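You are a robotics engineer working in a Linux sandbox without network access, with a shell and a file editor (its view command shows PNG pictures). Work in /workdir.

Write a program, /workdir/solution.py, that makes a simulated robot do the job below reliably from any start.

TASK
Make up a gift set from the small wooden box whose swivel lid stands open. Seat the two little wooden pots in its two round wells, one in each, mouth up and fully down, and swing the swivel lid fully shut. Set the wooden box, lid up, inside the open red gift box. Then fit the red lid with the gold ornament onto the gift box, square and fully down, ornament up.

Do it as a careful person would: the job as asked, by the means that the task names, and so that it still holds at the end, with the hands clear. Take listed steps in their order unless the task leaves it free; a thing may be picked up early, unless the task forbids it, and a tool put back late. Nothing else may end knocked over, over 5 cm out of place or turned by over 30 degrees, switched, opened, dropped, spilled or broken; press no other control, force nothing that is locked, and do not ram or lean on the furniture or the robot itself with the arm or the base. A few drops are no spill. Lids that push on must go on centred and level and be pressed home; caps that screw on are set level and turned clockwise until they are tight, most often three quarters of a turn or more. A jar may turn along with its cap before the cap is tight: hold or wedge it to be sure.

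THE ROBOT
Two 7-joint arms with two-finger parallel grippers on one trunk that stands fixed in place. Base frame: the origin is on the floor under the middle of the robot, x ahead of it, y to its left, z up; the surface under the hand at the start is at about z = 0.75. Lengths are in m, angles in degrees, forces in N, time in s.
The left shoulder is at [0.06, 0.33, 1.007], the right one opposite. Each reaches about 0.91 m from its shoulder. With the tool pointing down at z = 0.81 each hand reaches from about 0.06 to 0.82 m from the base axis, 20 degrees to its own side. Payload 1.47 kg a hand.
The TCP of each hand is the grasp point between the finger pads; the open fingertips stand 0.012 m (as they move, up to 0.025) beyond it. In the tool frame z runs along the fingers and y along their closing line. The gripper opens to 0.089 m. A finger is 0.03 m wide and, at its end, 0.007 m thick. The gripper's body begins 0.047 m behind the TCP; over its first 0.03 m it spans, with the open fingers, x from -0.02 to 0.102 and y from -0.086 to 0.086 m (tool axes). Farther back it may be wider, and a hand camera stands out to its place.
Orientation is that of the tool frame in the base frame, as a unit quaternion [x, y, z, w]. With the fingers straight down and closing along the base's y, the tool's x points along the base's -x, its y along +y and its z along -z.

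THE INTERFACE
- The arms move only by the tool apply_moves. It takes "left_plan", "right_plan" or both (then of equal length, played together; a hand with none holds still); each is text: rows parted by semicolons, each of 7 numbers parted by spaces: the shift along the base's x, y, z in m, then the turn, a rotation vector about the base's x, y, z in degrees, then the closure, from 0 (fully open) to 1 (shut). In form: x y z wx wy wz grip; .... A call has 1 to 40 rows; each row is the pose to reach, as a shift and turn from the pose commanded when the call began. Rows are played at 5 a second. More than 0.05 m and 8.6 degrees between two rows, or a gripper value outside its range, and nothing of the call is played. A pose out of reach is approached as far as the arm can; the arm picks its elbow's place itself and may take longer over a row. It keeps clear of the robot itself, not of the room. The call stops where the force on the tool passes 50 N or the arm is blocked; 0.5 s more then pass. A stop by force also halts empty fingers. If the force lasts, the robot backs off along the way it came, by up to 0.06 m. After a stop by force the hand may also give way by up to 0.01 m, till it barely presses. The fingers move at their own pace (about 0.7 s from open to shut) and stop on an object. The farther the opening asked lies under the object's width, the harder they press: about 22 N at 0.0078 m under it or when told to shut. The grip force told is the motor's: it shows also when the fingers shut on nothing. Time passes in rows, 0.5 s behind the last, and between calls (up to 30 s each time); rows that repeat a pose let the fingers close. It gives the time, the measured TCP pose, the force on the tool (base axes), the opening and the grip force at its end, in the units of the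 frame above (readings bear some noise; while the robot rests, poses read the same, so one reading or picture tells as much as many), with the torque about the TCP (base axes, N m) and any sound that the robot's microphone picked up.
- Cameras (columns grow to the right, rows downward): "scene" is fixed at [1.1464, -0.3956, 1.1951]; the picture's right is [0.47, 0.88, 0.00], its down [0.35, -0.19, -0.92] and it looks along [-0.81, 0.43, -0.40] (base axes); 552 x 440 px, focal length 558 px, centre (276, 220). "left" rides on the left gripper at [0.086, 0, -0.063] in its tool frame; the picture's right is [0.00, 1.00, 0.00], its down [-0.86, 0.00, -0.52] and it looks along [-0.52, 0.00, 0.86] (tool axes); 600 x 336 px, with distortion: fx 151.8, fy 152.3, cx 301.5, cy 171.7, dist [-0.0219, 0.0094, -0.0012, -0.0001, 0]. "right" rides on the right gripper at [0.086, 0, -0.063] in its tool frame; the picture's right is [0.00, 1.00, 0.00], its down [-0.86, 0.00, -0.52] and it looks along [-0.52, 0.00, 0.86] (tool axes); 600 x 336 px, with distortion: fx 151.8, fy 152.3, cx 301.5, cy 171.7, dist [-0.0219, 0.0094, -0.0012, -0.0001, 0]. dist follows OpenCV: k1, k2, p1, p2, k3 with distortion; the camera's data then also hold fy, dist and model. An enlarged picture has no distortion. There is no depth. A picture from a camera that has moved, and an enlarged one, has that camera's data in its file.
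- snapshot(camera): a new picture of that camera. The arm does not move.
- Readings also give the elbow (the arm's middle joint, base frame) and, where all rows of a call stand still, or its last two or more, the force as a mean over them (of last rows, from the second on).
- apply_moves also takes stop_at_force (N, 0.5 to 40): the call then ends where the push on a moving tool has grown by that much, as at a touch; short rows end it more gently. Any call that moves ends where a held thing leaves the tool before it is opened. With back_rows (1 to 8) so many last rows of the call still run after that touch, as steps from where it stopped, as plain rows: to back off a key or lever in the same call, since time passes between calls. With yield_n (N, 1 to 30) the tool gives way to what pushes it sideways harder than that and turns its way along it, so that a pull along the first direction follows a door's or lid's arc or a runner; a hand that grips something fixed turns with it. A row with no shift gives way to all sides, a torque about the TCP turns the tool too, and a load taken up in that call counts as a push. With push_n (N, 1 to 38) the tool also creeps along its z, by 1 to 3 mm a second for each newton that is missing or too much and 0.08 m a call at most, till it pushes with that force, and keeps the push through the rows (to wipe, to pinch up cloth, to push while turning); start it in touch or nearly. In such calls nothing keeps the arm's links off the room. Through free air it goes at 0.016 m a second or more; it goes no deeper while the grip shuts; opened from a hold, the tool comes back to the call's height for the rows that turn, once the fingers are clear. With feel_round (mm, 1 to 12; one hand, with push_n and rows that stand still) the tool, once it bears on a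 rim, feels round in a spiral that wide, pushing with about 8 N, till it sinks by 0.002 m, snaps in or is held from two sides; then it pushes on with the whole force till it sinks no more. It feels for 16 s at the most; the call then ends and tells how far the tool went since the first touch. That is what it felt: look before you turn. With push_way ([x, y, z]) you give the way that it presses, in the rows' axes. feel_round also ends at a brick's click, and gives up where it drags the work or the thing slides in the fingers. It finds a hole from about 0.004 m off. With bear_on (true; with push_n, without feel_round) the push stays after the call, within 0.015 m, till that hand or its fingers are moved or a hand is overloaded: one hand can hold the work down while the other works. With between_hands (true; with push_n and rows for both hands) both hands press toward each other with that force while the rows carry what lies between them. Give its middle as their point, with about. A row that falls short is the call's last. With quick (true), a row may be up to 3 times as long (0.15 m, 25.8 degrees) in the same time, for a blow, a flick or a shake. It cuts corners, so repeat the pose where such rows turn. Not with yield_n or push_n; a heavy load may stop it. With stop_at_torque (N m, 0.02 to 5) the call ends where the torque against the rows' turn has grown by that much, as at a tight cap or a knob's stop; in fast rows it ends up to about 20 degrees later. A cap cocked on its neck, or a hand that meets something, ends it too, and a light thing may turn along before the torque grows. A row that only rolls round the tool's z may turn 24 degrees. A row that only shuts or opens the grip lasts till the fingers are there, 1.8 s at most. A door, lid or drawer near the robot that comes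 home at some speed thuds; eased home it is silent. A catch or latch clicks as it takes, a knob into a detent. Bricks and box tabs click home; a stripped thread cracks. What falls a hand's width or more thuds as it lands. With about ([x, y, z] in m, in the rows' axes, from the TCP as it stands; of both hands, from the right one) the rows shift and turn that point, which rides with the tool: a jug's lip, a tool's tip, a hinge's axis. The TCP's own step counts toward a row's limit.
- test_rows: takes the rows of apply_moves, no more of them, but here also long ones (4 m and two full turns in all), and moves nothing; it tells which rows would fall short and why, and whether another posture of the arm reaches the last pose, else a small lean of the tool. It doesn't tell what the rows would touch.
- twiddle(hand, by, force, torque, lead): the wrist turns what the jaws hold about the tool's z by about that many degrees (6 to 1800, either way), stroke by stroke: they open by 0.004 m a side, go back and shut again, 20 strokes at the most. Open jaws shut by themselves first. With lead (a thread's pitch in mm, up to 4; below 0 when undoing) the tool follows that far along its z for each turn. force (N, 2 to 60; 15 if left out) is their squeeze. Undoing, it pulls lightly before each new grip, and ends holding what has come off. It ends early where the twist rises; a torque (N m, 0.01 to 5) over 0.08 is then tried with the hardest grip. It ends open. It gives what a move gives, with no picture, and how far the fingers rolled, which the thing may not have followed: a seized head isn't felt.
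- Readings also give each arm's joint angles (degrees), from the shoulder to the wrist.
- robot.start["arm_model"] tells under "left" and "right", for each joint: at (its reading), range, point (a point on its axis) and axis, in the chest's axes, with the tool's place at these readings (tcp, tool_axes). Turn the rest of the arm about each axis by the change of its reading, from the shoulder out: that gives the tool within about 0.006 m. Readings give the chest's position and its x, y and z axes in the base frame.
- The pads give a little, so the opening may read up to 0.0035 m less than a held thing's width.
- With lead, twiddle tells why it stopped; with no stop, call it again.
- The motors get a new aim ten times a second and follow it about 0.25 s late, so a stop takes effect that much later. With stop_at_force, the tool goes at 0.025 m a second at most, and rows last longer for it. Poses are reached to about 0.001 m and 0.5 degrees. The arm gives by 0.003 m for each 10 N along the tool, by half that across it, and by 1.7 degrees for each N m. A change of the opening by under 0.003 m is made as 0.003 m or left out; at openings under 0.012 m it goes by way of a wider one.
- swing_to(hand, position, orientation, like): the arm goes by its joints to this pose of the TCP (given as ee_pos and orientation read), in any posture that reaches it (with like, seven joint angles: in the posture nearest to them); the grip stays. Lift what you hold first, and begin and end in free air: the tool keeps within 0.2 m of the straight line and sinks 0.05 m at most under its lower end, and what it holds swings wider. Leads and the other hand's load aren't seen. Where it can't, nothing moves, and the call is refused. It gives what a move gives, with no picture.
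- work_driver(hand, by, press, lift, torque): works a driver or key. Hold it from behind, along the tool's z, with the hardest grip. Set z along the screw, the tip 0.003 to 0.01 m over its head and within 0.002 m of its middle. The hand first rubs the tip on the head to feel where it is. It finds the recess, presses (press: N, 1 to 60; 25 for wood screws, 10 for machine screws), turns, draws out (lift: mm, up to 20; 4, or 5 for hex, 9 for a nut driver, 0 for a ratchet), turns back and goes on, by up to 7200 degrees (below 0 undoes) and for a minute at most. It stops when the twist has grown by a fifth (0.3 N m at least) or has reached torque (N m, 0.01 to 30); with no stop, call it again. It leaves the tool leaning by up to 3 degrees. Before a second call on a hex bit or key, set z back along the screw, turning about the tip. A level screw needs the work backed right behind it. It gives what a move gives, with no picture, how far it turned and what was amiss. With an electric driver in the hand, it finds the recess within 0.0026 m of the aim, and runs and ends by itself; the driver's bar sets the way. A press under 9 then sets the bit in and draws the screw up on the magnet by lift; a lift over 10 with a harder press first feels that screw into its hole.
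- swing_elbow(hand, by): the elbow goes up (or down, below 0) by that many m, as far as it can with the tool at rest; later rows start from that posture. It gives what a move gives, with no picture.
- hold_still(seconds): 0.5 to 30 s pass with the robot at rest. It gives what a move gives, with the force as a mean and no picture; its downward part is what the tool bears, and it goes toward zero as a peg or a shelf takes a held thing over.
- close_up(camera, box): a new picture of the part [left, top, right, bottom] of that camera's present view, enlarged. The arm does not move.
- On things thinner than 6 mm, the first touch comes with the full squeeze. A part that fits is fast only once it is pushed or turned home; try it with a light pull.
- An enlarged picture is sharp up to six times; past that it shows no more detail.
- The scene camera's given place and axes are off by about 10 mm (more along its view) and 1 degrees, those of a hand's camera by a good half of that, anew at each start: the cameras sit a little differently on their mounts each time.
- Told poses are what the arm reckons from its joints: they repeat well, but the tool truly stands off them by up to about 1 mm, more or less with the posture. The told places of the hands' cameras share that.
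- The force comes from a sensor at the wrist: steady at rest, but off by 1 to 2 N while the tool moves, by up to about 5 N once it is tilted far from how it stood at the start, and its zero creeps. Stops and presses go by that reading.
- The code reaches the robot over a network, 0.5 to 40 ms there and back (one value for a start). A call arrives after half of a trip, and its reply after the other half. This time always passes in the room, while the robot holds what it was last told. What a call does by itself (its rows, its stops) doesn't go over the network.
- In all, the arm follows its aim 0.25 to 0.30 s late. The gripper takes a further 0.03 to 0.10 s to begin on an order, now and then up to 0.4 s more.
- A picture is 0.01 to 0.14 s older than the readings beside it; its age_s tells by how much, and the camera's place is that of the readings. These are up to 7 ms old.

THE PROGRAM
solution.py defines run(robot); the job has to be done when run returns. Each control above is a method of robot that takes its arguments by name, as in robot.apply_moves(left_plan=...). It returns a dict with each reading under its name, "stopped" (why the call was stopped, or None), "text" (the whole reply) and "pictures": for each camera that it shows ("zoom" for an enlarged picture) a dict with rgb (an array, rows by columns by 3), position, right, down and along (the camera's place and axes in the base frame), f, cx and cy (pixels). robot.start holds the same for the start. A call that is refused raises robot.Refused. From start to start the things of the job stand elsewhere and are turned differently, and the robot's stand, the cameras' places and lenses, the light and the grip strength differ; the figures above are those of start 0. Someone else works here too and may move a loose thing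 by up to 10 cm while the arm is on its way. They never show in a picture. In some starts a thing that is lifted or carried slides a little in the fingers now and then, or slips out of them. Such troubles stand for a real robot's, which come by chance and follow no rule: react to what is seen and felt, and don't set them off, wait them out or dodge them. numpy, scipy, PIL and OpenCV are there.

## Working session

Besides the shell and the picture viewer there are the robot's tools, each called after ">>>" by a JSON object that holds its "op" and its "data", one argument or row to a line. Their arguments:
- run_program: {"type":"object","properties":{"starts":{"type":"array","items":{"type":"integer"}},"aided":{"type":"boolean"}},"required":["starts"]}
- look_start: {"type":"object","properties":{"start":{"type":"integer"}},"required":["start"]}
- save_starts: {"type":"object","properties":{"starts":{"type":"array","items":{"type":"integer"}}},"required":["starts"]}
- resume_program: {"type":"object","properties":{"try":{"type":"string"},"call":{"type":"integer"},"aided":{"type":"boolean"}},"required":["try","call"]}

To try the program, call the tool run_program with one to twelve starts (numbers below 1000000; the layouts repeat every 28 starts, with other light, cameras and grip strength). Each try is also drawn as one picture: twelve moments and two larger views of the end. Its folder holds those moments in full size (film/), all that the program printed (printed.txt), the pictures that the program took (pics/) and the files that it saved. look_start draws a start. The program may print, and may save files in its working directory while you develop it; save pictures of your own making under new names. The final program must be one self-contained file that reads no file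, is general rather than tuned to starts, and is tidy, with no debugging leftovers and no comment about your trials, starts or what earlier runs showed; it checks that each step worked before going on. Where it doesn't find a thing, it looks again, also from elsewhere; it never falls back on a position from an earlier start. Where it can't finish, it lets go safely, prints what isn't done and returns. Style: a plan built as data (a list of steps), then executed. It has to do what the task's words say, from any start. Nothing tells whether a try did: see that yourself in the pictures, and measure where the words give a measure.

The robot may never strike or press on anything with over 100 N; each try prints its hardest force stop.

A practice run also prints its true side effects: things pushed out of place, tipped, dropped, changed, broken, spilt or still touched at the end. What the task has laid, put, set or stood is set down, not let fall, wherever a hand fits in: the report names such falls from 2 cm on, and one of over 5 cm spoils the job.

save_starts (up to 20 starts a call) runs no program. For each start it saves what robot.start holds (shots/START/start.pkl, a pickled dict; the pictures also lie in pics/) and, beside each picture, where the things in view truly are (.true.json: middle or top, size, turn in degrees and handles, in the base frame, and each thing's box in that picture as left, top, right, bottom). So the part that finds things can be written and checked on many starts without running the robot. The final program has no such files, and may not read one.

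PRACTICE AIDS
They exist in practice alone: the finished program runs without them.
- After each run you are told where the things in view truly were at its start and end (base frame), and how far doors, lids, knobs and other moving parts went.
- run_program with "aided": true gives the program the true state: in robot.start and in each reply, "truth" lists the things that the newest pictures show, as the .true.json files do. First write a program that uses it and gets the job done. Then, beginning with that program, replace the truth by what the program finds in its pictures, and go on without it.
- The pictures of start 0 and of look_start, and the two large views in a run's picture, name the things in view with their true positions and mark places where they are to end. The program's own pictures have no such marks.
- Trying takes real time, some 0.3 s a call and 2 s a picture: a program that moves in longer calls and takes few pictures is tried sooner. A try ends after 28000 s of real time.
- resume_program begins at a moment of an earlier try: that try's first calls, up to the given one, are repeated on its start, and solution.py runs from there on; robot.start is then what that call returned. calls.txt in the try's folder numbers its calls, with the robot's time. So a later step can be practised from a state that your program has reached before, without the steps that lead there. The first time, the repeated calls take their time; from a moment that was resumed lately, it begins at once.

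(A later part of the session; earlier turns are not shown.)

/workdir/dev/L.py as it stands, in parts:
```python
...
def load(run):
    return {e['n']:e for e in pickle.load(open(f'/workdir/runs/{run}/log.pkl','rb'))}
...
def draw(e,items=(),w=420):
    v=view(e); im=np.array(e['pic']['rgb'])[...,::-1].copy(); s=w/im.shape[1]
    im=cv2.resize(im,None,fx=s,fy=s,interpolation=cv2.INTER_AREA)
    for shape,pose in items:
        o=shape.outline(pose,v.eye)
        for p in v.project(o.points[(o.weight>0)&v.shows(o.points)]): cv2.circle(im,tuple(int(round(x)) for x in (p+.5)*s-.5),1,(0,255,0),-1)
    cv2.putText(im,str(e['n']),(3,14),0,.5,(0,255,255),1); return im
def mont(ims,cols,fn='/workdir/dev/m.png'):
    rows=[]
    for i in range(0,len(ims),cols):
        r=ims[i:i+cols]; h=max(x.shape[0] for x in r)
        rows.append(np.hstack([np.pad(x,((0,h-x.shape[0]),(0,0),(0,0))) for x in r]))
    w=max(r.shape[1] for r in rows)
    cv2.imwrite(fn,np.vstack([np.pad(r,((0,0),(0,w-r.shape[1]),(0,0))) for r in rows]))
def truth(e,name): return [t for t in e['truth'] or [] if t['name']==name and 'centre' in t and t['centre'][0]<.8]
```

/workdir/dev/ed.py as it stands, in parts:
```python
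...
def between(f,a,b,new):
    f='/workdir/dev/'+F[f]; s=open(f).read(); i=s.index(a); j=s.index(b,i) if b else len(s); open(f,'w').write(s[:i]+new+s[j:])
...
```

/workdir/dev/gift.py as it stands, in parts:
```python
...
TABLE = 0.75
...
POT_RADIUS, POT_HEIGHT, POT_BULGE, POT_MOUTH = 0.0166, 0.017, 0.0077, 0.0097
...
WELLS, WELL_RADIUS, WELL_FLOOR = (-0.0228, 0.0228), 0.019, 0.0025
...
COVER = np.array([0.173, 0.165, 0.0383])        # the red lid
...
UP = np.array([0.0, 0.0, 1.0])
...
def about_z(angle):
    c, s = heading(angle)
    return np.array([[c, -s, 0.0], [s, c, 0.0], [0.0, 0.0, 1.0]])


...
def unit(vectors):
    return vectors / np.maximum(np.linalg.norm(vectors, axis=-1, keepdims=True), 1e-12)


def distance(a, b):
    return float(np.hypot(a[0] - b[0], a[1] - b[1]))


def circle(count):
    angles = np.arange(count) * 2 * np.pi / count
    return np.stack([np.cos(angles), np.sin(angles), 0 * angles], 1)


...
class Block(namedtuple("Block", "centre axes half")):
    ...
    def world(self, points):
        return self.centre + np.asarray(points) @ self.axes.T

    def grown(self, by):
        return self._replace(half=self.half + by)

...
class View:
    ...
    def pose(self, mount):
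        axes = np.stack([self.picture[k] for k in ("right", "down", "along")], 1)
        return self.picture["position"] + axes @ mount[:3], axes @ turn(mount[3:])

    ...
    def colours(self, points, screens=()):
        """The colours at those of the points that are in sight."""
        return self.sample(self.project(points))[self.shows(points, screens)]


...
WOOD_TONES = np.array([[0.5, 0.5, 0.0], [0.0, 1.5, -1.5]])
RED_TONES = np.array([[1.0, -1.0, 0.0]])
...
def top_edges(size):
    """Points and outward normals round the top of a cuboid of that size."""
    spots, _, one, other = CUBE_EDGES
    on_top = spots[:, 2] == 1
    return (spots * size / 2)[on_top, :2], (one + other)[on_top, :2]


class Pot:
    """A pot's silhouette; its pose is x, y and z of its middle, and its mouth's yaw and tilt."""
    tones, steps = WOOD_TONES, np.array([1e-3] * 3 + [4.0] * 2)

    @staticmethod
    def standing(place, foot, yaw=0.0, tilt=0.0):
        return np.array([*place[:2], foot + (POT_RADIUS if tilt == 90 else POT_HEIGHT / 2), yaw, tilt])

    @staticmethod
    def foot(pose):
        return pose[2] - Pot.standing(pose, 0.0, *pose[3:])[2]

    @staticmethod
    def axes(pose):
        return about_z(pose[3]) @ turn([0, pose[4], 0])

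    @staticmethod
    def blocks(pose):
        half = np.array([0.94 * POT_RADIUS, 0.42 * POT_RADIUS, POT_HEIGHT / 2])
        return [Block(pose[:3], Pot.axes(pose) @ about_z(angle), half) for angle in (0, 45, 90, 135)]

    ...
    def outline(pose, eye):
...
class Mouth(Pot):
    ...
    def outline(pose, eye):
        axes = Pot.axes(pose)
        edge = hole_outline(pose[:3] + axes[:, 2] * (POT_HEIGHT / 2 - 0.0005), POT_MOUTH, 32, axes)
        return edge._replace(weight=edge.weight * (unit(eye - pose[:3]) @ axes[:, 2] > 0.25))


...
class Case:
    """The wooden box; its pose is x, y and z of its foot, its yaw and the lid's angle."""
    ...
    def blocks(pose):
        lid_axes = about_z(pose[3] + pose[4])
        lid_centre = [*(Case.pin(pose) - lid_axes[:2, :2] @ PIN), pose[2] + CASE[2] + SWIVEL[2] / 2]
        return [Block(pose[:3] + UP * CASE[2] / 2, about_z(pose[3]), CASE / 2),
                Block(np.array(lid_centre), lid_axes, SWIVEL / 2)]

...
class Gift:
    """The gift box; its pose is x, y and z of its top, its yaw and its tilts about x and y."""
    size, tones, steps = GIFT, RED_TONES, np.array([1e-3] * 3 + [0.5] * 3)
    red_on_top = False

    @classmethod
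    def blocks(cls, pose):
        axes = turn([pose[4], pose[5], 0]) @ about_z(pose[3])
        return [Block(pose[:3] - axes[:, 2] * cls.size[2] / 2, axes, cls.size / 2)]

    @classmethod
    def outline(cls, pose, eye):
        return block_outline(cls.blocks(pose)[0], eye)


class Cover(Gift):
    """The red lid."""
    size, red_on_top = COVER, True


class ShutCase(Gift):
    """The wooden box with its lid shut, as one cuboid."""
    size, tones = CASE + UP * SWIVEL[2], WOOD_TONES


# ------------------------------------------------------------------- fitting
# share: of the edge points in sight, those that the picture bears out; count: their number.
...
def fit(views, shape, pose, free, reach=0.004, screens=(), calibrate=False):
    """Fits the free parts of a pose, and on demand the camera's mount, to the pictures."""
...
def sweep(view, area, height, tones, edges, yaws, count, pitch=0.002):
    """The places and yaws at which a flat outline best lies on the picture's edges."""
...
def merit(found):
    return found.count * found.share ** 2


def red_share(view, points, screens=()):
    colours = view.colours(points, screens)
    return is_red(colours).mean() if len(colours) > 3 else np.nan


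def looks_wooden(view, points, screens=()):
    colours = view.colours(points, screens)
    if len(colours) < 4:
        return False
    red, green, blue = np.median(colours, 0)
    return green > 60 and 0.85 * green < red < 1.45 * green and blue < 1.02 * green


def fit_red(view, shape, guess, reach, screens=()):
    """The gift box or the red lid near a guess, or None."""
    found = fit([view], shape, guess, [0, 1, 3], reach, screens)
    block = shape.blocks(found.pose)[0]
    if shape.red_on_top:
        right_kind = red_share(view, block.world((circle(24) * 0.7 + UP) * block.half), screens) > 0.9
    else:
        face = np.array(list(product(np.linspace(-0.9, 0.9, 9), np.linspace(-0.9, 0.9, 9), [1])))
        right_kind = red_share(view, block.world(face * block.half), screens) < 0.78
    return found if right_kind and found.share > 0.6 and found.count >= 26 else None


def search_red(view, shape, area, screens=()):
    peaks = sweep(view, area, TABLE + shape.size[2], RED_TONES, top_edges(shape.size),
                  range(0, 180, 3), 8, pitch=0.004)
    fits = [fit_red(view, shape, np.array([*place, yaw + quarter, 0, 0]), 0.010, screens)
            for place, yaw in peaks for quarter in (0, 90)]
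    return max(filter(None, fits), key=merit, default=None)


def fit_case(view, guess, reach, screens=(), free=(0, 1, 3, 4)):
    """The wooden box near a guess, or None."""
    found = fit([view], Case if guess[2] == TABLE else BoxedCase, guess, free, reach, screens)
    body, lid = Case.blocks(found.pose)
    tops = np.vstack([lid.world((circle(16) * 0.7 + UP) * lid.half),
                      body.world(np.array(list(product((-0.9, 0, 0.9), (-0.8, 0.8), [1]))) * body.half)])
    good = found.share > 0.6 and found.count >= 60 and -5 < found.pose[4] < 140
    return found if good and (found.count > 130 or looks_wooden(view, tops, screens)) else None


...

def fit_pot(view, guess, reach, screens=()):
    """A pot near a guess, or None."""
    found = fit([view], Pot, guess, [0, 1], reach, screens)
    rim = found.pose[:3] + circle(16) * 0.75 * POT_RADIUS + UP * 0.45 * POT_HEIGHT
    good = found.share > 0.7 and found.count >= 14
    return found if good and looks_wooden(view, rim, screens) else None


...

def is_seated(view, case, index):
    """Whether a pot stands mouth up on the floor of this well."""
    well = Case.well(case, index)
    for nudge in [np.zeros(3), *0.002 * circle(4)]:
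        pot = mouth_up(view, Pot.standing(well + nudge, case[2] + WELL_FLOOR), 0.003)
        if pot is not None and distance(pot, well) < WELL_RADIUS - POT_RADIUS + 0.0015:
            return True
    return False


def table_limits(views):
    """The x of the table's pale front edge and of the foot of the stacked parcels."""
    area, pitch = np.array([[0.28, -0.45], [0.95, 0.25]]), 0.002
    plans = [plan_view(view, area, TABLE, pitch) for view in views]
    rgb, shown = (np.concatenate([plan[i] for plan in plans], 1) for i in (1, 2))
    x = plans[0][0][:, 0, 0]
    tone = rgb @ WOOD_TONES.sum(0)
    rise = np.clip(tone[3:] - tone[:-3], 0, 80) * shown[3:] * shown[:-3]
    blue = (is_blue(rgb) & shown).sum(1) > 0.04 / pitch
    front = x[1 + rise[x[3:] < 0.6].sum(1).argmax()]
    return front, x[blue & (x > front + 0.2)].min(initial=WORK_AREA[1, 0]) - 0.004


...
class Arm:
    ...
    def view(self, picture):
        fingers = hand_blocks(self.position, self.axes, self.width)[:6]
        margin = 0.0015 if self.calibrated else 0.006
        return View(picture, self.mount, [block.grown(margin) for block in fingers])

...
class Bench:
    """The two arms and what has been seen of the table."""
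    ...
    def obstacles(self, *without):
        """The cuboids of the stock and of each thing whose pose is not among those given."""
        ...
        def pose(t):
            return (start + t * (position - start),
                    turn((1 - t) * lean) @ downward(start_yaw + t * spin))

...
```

```bash
cd /workdir; ls runs/014_start1 | head -20; for r in runs/01[0-4]_start1; do echo $r; cat $r/printed.txt | cut -c1-200 | head -12; done; grep -il "slip" runs/*/printed.txt
```

```text
calls.txt
film
film.png
log.pkl
pics
printed.txt
solution.py
trace.txt
runs/010_start1
runs/011_start1
seat a pot in the well by the pin: the fingers did not close on the pot
seat a pot in the well by the pin: the pot slipped out of the fingers
swing the swivel lid shut: the wooden box is not where it was
swing the swivel lid shut: the wooden box is not where it was
swing the swivel lid shut: the gift box, the wooden box or a pot is nowhere to be seen
swing the swivel lid shut: the gift box, the wooden box or a pot is nowhere to be seen
swing the swivel lid shut: the gift box, the wooden box or a pot is nowhere to be seen
Not done: swing the swivel lid shut; set the wooden box in the gift box; calibrate the left camera; find the red lid; fit the red lid on the gift box
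cpu 175
runs/012_start1
120 [0.6217, -0.2435, 0.7963] [-0.4, 0.4, 0.3] [([0.573, -0.234, 0.78], None, None, 118.6), ([0.49, -0.221, 0.763], 179.0, 0, None)]
114 [0.6181, -0.2526, 0.7975] [-0.7, 0.3, 0.0] [([0.57, -0.237, 0.78], None, None, 115.4), ([0.489, -0.221, 0.763], 178.0, 0, None)]
108 [0.6134, -0.2602, 0.7974] [-0.6, 0.6, 0.1] [([0.567, -0.242, 0.78], None, None, 111.9), ([0.488, -0.222, 0.763], 177.0, 0, None)]
102 [0.608, -0.2682, 0.7975] [-0.3, 0.4, 0.2] [([0.563, -0.248, 0.78], None, None, 110.5), ([0.487, -0.224, 0.763], 174.0, 0, None)]
96 [0.601, -0.2754, 0.797] [-0.4, 0.2, 0.3] [([0.558, -0.255, 0.78], None, None, 109.6), ([0.484, -0.225, 0.763], 170.0, 0, None)]
90 [0.5928, -0.2823, 0.7972] [-0.4, 0.3, 0.0] [([0.551, -0.26, 0.78], None, None, 107.5), ([0.48, -0.226, 0.763], 167.0, 0, None)]
84 [0.5846, -0.2874, 0.7971] [-0.8, 0.6, 0.4] [([0.545, -0.264, 0.78], None, None, 103.9), ([0.478, -0.226, 0.763], 165.0, 0, None)]
78 [0.5753, -0.2925, 0.7972] [-0.3, 0.3, -0.1] [([0.538, -0.269, 0.78], None, None, 103.1), ([0.474, -0.227, 0.763], 162.0, 0, None)]
72 [0.5653, -0.296, 0.7968] [-0.7, 0.5, 0.1] [([0.529, -0.272, 0.78], None, None, 100.3), ([0.47, -0.226, 0.763], 159.0, 0, None)]
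66 [0.5554, -0.2987, 0.7966] [-0.7, 0.4, 0.4] [([0.521, -0.274, 0.78], None, None, 97.7), ([0.466, -0.225, 0.763], 156.0, 0, None)]
60 [0.5445, -0.3002, 0.7974] [-0.2, 0.2, 0.0] [([0.513, -0.275, 0.78], None, None, 92.5), ([0.464, -0.224, 0.763], 155.0, 0, None)]
54 [0.5345, -0.3013, 0.7971] [-0.9, 0.6, 0.2] [([0.505, -0.275, 0.78], None, None, 90.0), ([0.459, -0.223, 0.763], 152.0, 0, None)]
runs/013_start1
grip [0.5689, -0.2237, 0.8006] [-0.6, 0.2, 0.5] [0.02, -0.15, -0.01] 0.048 [0.49, -0.221, 0.763] 179.0 0 120.3
0 79 [0.5461, -0.2417, 0.8009] [-0.8, 0.2, 0.1] [-0.04, -0.09, 0.0] 0.048 [0.486, -0.208, 0.763] 162.0 0 95.9
0 38 [0.5184, -0.2399, 0.8007] [-0.8, 0.2, 0.2] [-0.05, -0.07, 0.0] 0.048 [0.486, -0.195, 0.763] 147.0 0 70.0
0 -3 [0.4984, -0.2199, 0.8008] [-0.2, 0.5, 0.1] [-0.08, -0.08, 0.0] 0.048 [0.497, -0.172, 0.763] 118.0 0 58.7
free [0.4984, -0.2201, 0.8301] [-0.6, 0.5, 0.2] [-0.08, -0.1, 0.0] 0.0621 [0.497, -0.172, 0.763] 118.0 0 58.7
grip [0.4993, -0.2201, 0.8002] [-0.6, 0.7, 0.7] [-0.11, -0.08, 0.0] 0.048 [0.496, -0.172, 0.763] 118.0 0 58.1
pressed [0.4994, -0.2201, 0.8002] [-1.3, 0.3, 3.0] [-0.07, -0.1, 0.01] 0.048 [0.496, -0.172, 0.763] 119.0 0 58.1
0.0015 79 [0.5074, -0.2311, 0.8001] [-0.4, 0.5, 3.1] [-0.04, -0.05, 0.0] 0.048 [0.497, -0.173, 0.763] 118.0 0 78.4
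0.0015 100 [0.519, -0.2387, 0.8003] [-0.3, 0.0, 3.1] [-0.02, -0.01, -0.01] 0.048 [0.496, -0.173, 0.763] 119.0 0 98.5
0.0015 120 [0.5327, -0.2425, 0.8003] [-0.5, 0.4, 3.3] [-0.03, -0.01, -0.01] 0.048 [0.497, -0.173, 0.763] 118.0 0 119.9
free [0.5325, -0.2424, 0.8296] [-0.5, 0.2, 0.1] [-0.04, -0.08, -0.01] 0.0621 [0.497, -0.173, 0.763] 118.0 0 119.9
grip [0.533, -0.2437, 0.8007] [-0.4, 0.1, 0.5] [-0.06, -0.1, -0.01] 0.048 [0.498, -0.173, 0.764] 118.0 1 120.3
runs/014_start1
cpu 13
Traceback (most recent call last):
  File "solution.py", line 1434, in run
    try: _run(spy)
         ~~~~^^^^^
  File "solution.py", line 1391, in run
    while remaining and carry_out(bench, remaining[0]):
                        ~~~~~~~~~^^^^^^^^^^^^^^^^^^^^^
runs/011_start1/printed.txt
```

```bash
cd /workdir; cat dev/p[1-5]_*.py > dev/gift.py; cat > dev/t7.py <<'E'
from L import *
import time
E=load('021_start5')
ims=[]
for g in range(3):
    es=[E[3*g+i] for i in range(3)]; V=[view(e) for e in es]; pot=es[0]['pot']; print('true',np.round(pot,4))
    t=time.time()
    for off in ((0,0),(.004,-.003)):
        out=[]
        for shape in (Pot,):
            f=fit(V,shape,Pot.standing(pot[:2]+off,.75),[0,1],.007); out.append(('flat',round(f.share,2),f.count))
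            for y in range(0,180,45):
                f=fit(V,shape,Pot.standing(pot[:2]+off,.75,y,90),[0,1,3],.007); out.append((round(f.pose[3]),round(f.share,2),f.count))
        print(out)
    print(time.time()-t)
    for q in ([pot] if pot[4]!=90 else [pot,pot+(0,0,0,180,0)]):
        q=q.copy(); q[4]%=180
        ax=Pot.axes(q); top=q[:3]+ax[:,2]*POT_HEIGHT/2; r=[]
        for v in V:
            if unit(v.eye-top)@ax[:,2]>.25:
                a,b=(v.colours(top+circle(24)@ax.T*POT_MOUTH*k) for k in (.75,1.2)); r.append(round(np.median(a.sum(1))/np.median(b.sum(1)),2))
        print('dark',r)
    ims+=[draw(e,[(WholePot,pot)],250) for e in es]
mont(ims,3)
E
cd dev; python3 t7.py
```

```text
true [ 0.5    -0.3     0.7585  0.      0.    ]
[('flat', 0.74, 107), (8, 0.44, 63), (38, 0.45, 65), (95, 0.35, 51), (123, 0.39, 56)]
[('flat', 0.74, 107), (8, 0.44, 63), (32, 0.42, 61), (66, 0.41, 59), (183, 0.39, 56)]
0.29402995109558105
dark [np.float32(0.41), np.float32(0.48), np.float32(0.49)]
true [ 5.000000e-01 -2.990000e-01  7.666000e-01  3.639005e+02  9.000000e+01]
[('flat', 0.18, 26), (4, 1.0, 144), (4, 1.0, 144), (96, 0.25, 36), (184, 1.0, 144)]
[('flat', 0.17, 24), (4, 1.0, 144), (4, 1.0, 144), (114, 0.33, 47), (184, 1.0, 144)]
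0.29120421409606934
dark [np.float32(0.86)]
dark []
true [  0.528   -0.297    0.7585   0.     180.    ]
[('flat', 1.0, 144), (2, 0.38, 54), (67, 0.35, 51), (80, 0.34, 49), (124, 0.41, 59)]
[('flat', 1.0, 144), (2, 0.38, 55), (18, 0.33, 48), (67, 0.34, 49), (182, 0.4, 57)]
0.2750587463378906
dark [np.float32(1.05), np.float32(1.04), np.float32(1.06)]
```

View /workdir/dev/m.png

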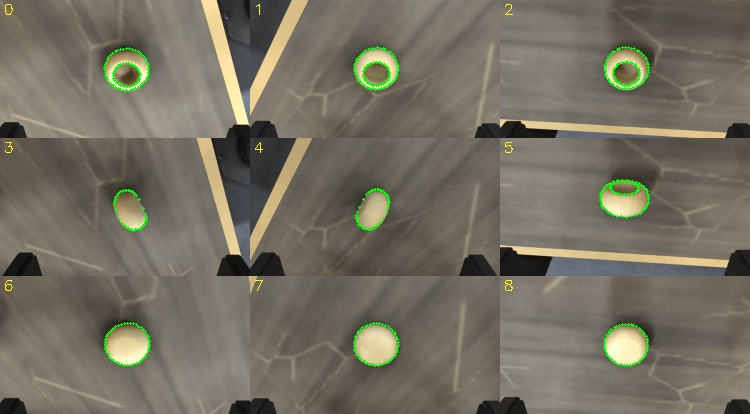

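```bash
cd /workdir; cp dev/p6_task.py dev/old_p6.txt; python3 - <<'E'
import sys; sys.path.insert(0,'dev'); from ed import *
between(2,'class ShutCase','# ------------------------------------------------------------------- fitting','')
sub(2,'''    @staticmethod
    def axes(pose):
        return about_z(pose[3])''','''    @staticmethod
    def flipped(pose):
        return np.array([*pose[:3], pose[3] + 180, 180 - pose[4]])

    @staticmethod
    def axes(pose):
        return about_z(pose[3])''')
sub(2,'''    red_on_top = False
''','')
sub(2,'size, red_on_top = COVER, True','size = COVER')
between(3,'def fit_red','def fit_case','''def fit_red(view, shape, guess, reach, screens=()):
    """The gift box or the red lid near a guess, or None; off the table it may be tilted."""
    free = [0, 1, 3] if guess[2] < TABLE + shape.size[2] + 0.001 else range(6)
    found = max((fit([view], shape, guess + (0, 0, 0, quarter, 0, 0), free, reach, screens)
                 for quarter in (0, 90)), key=merit)
    return found if found.share > 0.6 and found.count >= 24 else None


def has_right_top(view, shape, pose, screens):
    """Tells the pale inside of the gift box from the red top of its lid."""
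    block = shape.blocks(pose)[0]
    if shape is Cover:
        rings = np.vstack([circle(24) * 0.7, circle(24) * 0.9])
        return red_share(view, block.world((rings + UP) * block.half), screens) > 0.95
    face = np.array(list(product(np.linspace(-0.9, 0.9, 9), np.linspace(-0.9, 0.9, 9), [1])))
    return red_share(view, block.world(face * block.half), screens) < 0.78


def search_red(view, shape, area, screens=(), lifts=(0.0,)):
    peaks = [peak for lift in lifts
             for peak in sweep(view, area, TABLE + shape.size[2] + lift, RED_TONES,
                               top_edges(shape.size), range(0, 180, 3), 8, pitch=0.004)]
    fits = [fit_red(view, shape, np.array([*place, yaw, 0, 0]), 0.010, screens)
            for place, yaw in peaks]
    return max((found for found in fits if found and has_right_top(view, shape, found.pose, screens)),
               key=merit, default=None)


''')
between(3,'def fit_pot','def is_seated','''def shows_mouth(view, pot, screens=()):
    """Whether the pot is dark where this pose has its mouth."""
    mouth = (circle(16) * 0.7 * POT_MOUTH + UP * POT_HEIGHT / 2) @ Pot.axes(pot).T
    body = 0.75 * (Pot.outline(pot, view.eye).points - pot[:3])
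    mouth, body = (view.colours(pot[:3] + points, screens).sum(1) for points in (mouth, body))
    return min(len(mouth), len(body)) > 4 and np.median(mouth) < 0.87 * np.percentile(body, 80)


def fit_pot(view, place, foot, reach, screens=()):
    """A pot that stands near a place, whichever way up, or None."""
    shape = Pot if foot < TABLE + 0.001 else WholePot
    for yaw, tilt in [(0, 0), (0, 180), *product(range(0, 360, 72), [90])]:
        found = fit([view], shape, Pot.standing(place, foot, yaw, tilt),
                    [0, 1, 3] if tilt == 90 else [0, 1], reach, screens)
        pot = found.pose
        body = pot[:3] + 0.75 * (Pot.outline(pot, view.eye).points - pot[:3])
        sure = (found.share > 0.85 and found.count >= 30) if tilt else (found.share > 0.7 and found.count >= 14)
        if sure and looks_wooden(view, body, screens):
            if Pot.axes(pot)[:, 2] @ (view.eye - pot[:3]) < 0:
                pot = Pot.flipped(pot)
            return found._replace(pose=pot if shows_mouth(view, pot, screens) else Pot.flipped(pot))
    return None


def search_pots(view, area, screens=(), foot=TABLE):
    ring = circle(48)[:, :2]
    peaks = (sweep(view, area, foot + POT_HEIGHT / 2, WOOD_TONES, (ring * POT_RADIUS, ring), [0], 10)
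             + sweep(view, area, foot + POT_RADIUS, WOOD_TONES, (ring * (0.010, POT_RADIUS), ring),
                     range(0, 180, 45), 4)
             + sweep(view, area, foot + POT_HEIGHT, WOOD_TONES, (ring * POT_MOUTH, -ring), [0], 6))
    fits = [fit_pot(view, place, foot, 0.005, screens) for place, _ in peaks]
    return sorted(filter(None, fits), key=merit, reverse=True)


''')
between(3,'def is_seated','def table_limits','''def is_seated(view, case, index):
    """Whether a pot shows its mouth level, just as high as on the floor of this well."""
    well = Case.well(case, index)
    for nudge in [np.zeros(3), *0.002 * circle(4)]:
        found = fit([view], Mouth, Pot.standing(well + nudge, case[2] + WELL_FLOOR), [0, 1], 0.003)
        top = found.pose[:3] + UP * POT_HEIGHT / 2
        inside, rim = (view.colours(top + circle(24) * POT_MOUTH * k).sum(1) for k in (0.75, 1.2))
        if (found.share > 0.7 and distance(top, well) < WELL_RADIUS - POT_RADIUS + 0.0015
                and min(len(inside), len(rim)) > 4 and np.median(inside) < 0.9 * np.median(rim)):
            return True
    return False


''')
E
cat dev/p[1-5]_*.py > dev/gift.py; cat > dev/t7.py <<'E'
from L import *
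import glob,time
for r in sorted(glob.glob('/workdir/runs/01[0478]_*/log.pkl')):
    E=load(r.split('/')[3]); out=[]
    T=[t for e in E.values() for t in (e['truth'] or [])]
    for e in E.values():
        if 'look_at_pot' in e['st'] and e['st'][-1]=='close_up':
            t=min(truth(e,'wooden pot'),key=lambda t:distance(t['centre'],e['pos']))
            f=fit_pot(view(e),np.array(t['centre'])+.002,.75,.007); out.append(f and (int(f.pose[4]),round(f.share,2)))
    es=[e for e in E.values() if 'overviews' in e['st'] and e['cal'] and e['hand']=='right'][:3]
    nx=[e for e in E.values() if es and e['n']>es[-1]['n'] and e['case'] is not None]
    if nx:
        b=Bench.__new__(Bench); b.__dict__.update({k:nx[0][k] for k in('gift','cover','case','front','back')}); b.pots=[]
        area=np.array([[b.front-.09,-.7],[b.back+.03,.35]]); t0=time.time()
        for e in es:
            P=[t['centre'] for x in es for t in truth(x,'wooden pot')]
            F=search_pots(view(e),area,[k.grown(.002) for k in b.obstacles()[1:]]); K=[]
            for f in F:
                if b.front<f.pose[0]<b.back and all(distance(f.pose,k.pose)>.025 for k in K): K.append(f)
            out.append(' '.join(('ok' if min(distance(f.pose,p) for p in P)<.006 else 'BAD%s'%np.round(f.pose[:2],2))+'/%d/%d'%(f.pose[4],merit(f)) for f in K))
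        out.append(round(time.time()-t0,1))
    print(r.split('/')[3],out)
E
cd dev; python3 t7.py
```

```text
Traceback (most recent call last):
  File "/workdir/dev/t7.py", line 4, in <module>
    E=load(r.split('/')[3]); out=[]
  File "/workdir/dev/L.py", line 5, in load
    return {e['n']:e for e in pickle.load(open(f'/workdir/runs/{run}/log.pkl','rb'))}
            ~^^^^^
TypeError: tuple indices must be integers or slices, not str
```

```bash
cd /workdir/dev; sed -i 's/01\[0478\]/01[478]/' t7.py; python3 t7.py
```

```text
014_start0 [(0, 1.0), (0, 0.98), (0, 1.0), 'ok/0/48 ok/0/17', 'ok/0/48 ok/0/32', 'ok/0/18', 2.6]
014_start1 [(0, 1.0), (0, 1.0), 'ok/0/12', 'ok/0/48 ok/0/26', 'ok/0/32 ok/0/31', 3.1]
014_start2 [(0, 1.0), (0, 1.0), (0, 1.0), (0, 1.0), (0, 1.0), 'ok/0/21 ok/0/15', 'ok/0/48 ok/0/48', 'ok/0/48 ok/0/32', 3.0]
014_start3 [(0, 1.0), (0, 1.0), 'ok/0/36 ok/0/32', 'ok/0/48', 'ok/90/32 BAD[ 0.75 -0.59]/180/17', 3.7]
014_start4 [(0, 1.0), (0, 1.0), (0, 1.0), 'ok/0/42 BAD[ 0.6  -0.37]/0/17', 'ok/0/39 ok/0/29', 'ok/0/34', 3.4]
014_start5 [(0, 1.0), (0, 1.0), 'ok/0/34', 'ok/0/48 ok/0/39', 'ok/0/48 ok/0/32', 3.0]
017_start0 []
017_start2 []
017_start3 []
018_start0 [(0, 1.0), (0, 0.98), 'ok/0/45 ok/0/17', 'ok/0/32 ok/0/32', 'ok/0/21', 2.6]
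018_start2 [(0, 1.0), (0, 1.0), 'ok/0/23 ok/0/15', 'ok/0/48 ok/0/48', 'ok/0/48 ok/0/48', 2.5]
018_start3 [(0, 1.0), (0, 1.0), (0, 1.0), (0, 1.0), (0, 1.0), (0, 1.0), (0, 1.0), (0, 1.0), (0, 1.0), (0, 1.0), (0, 1.0), (0, 1.0), 'ok/0/48 ok/0/42 BAD[ 0.71 -0.02]/90/24', 'ok/0/48', 'ok/90/34', 3.2]
```

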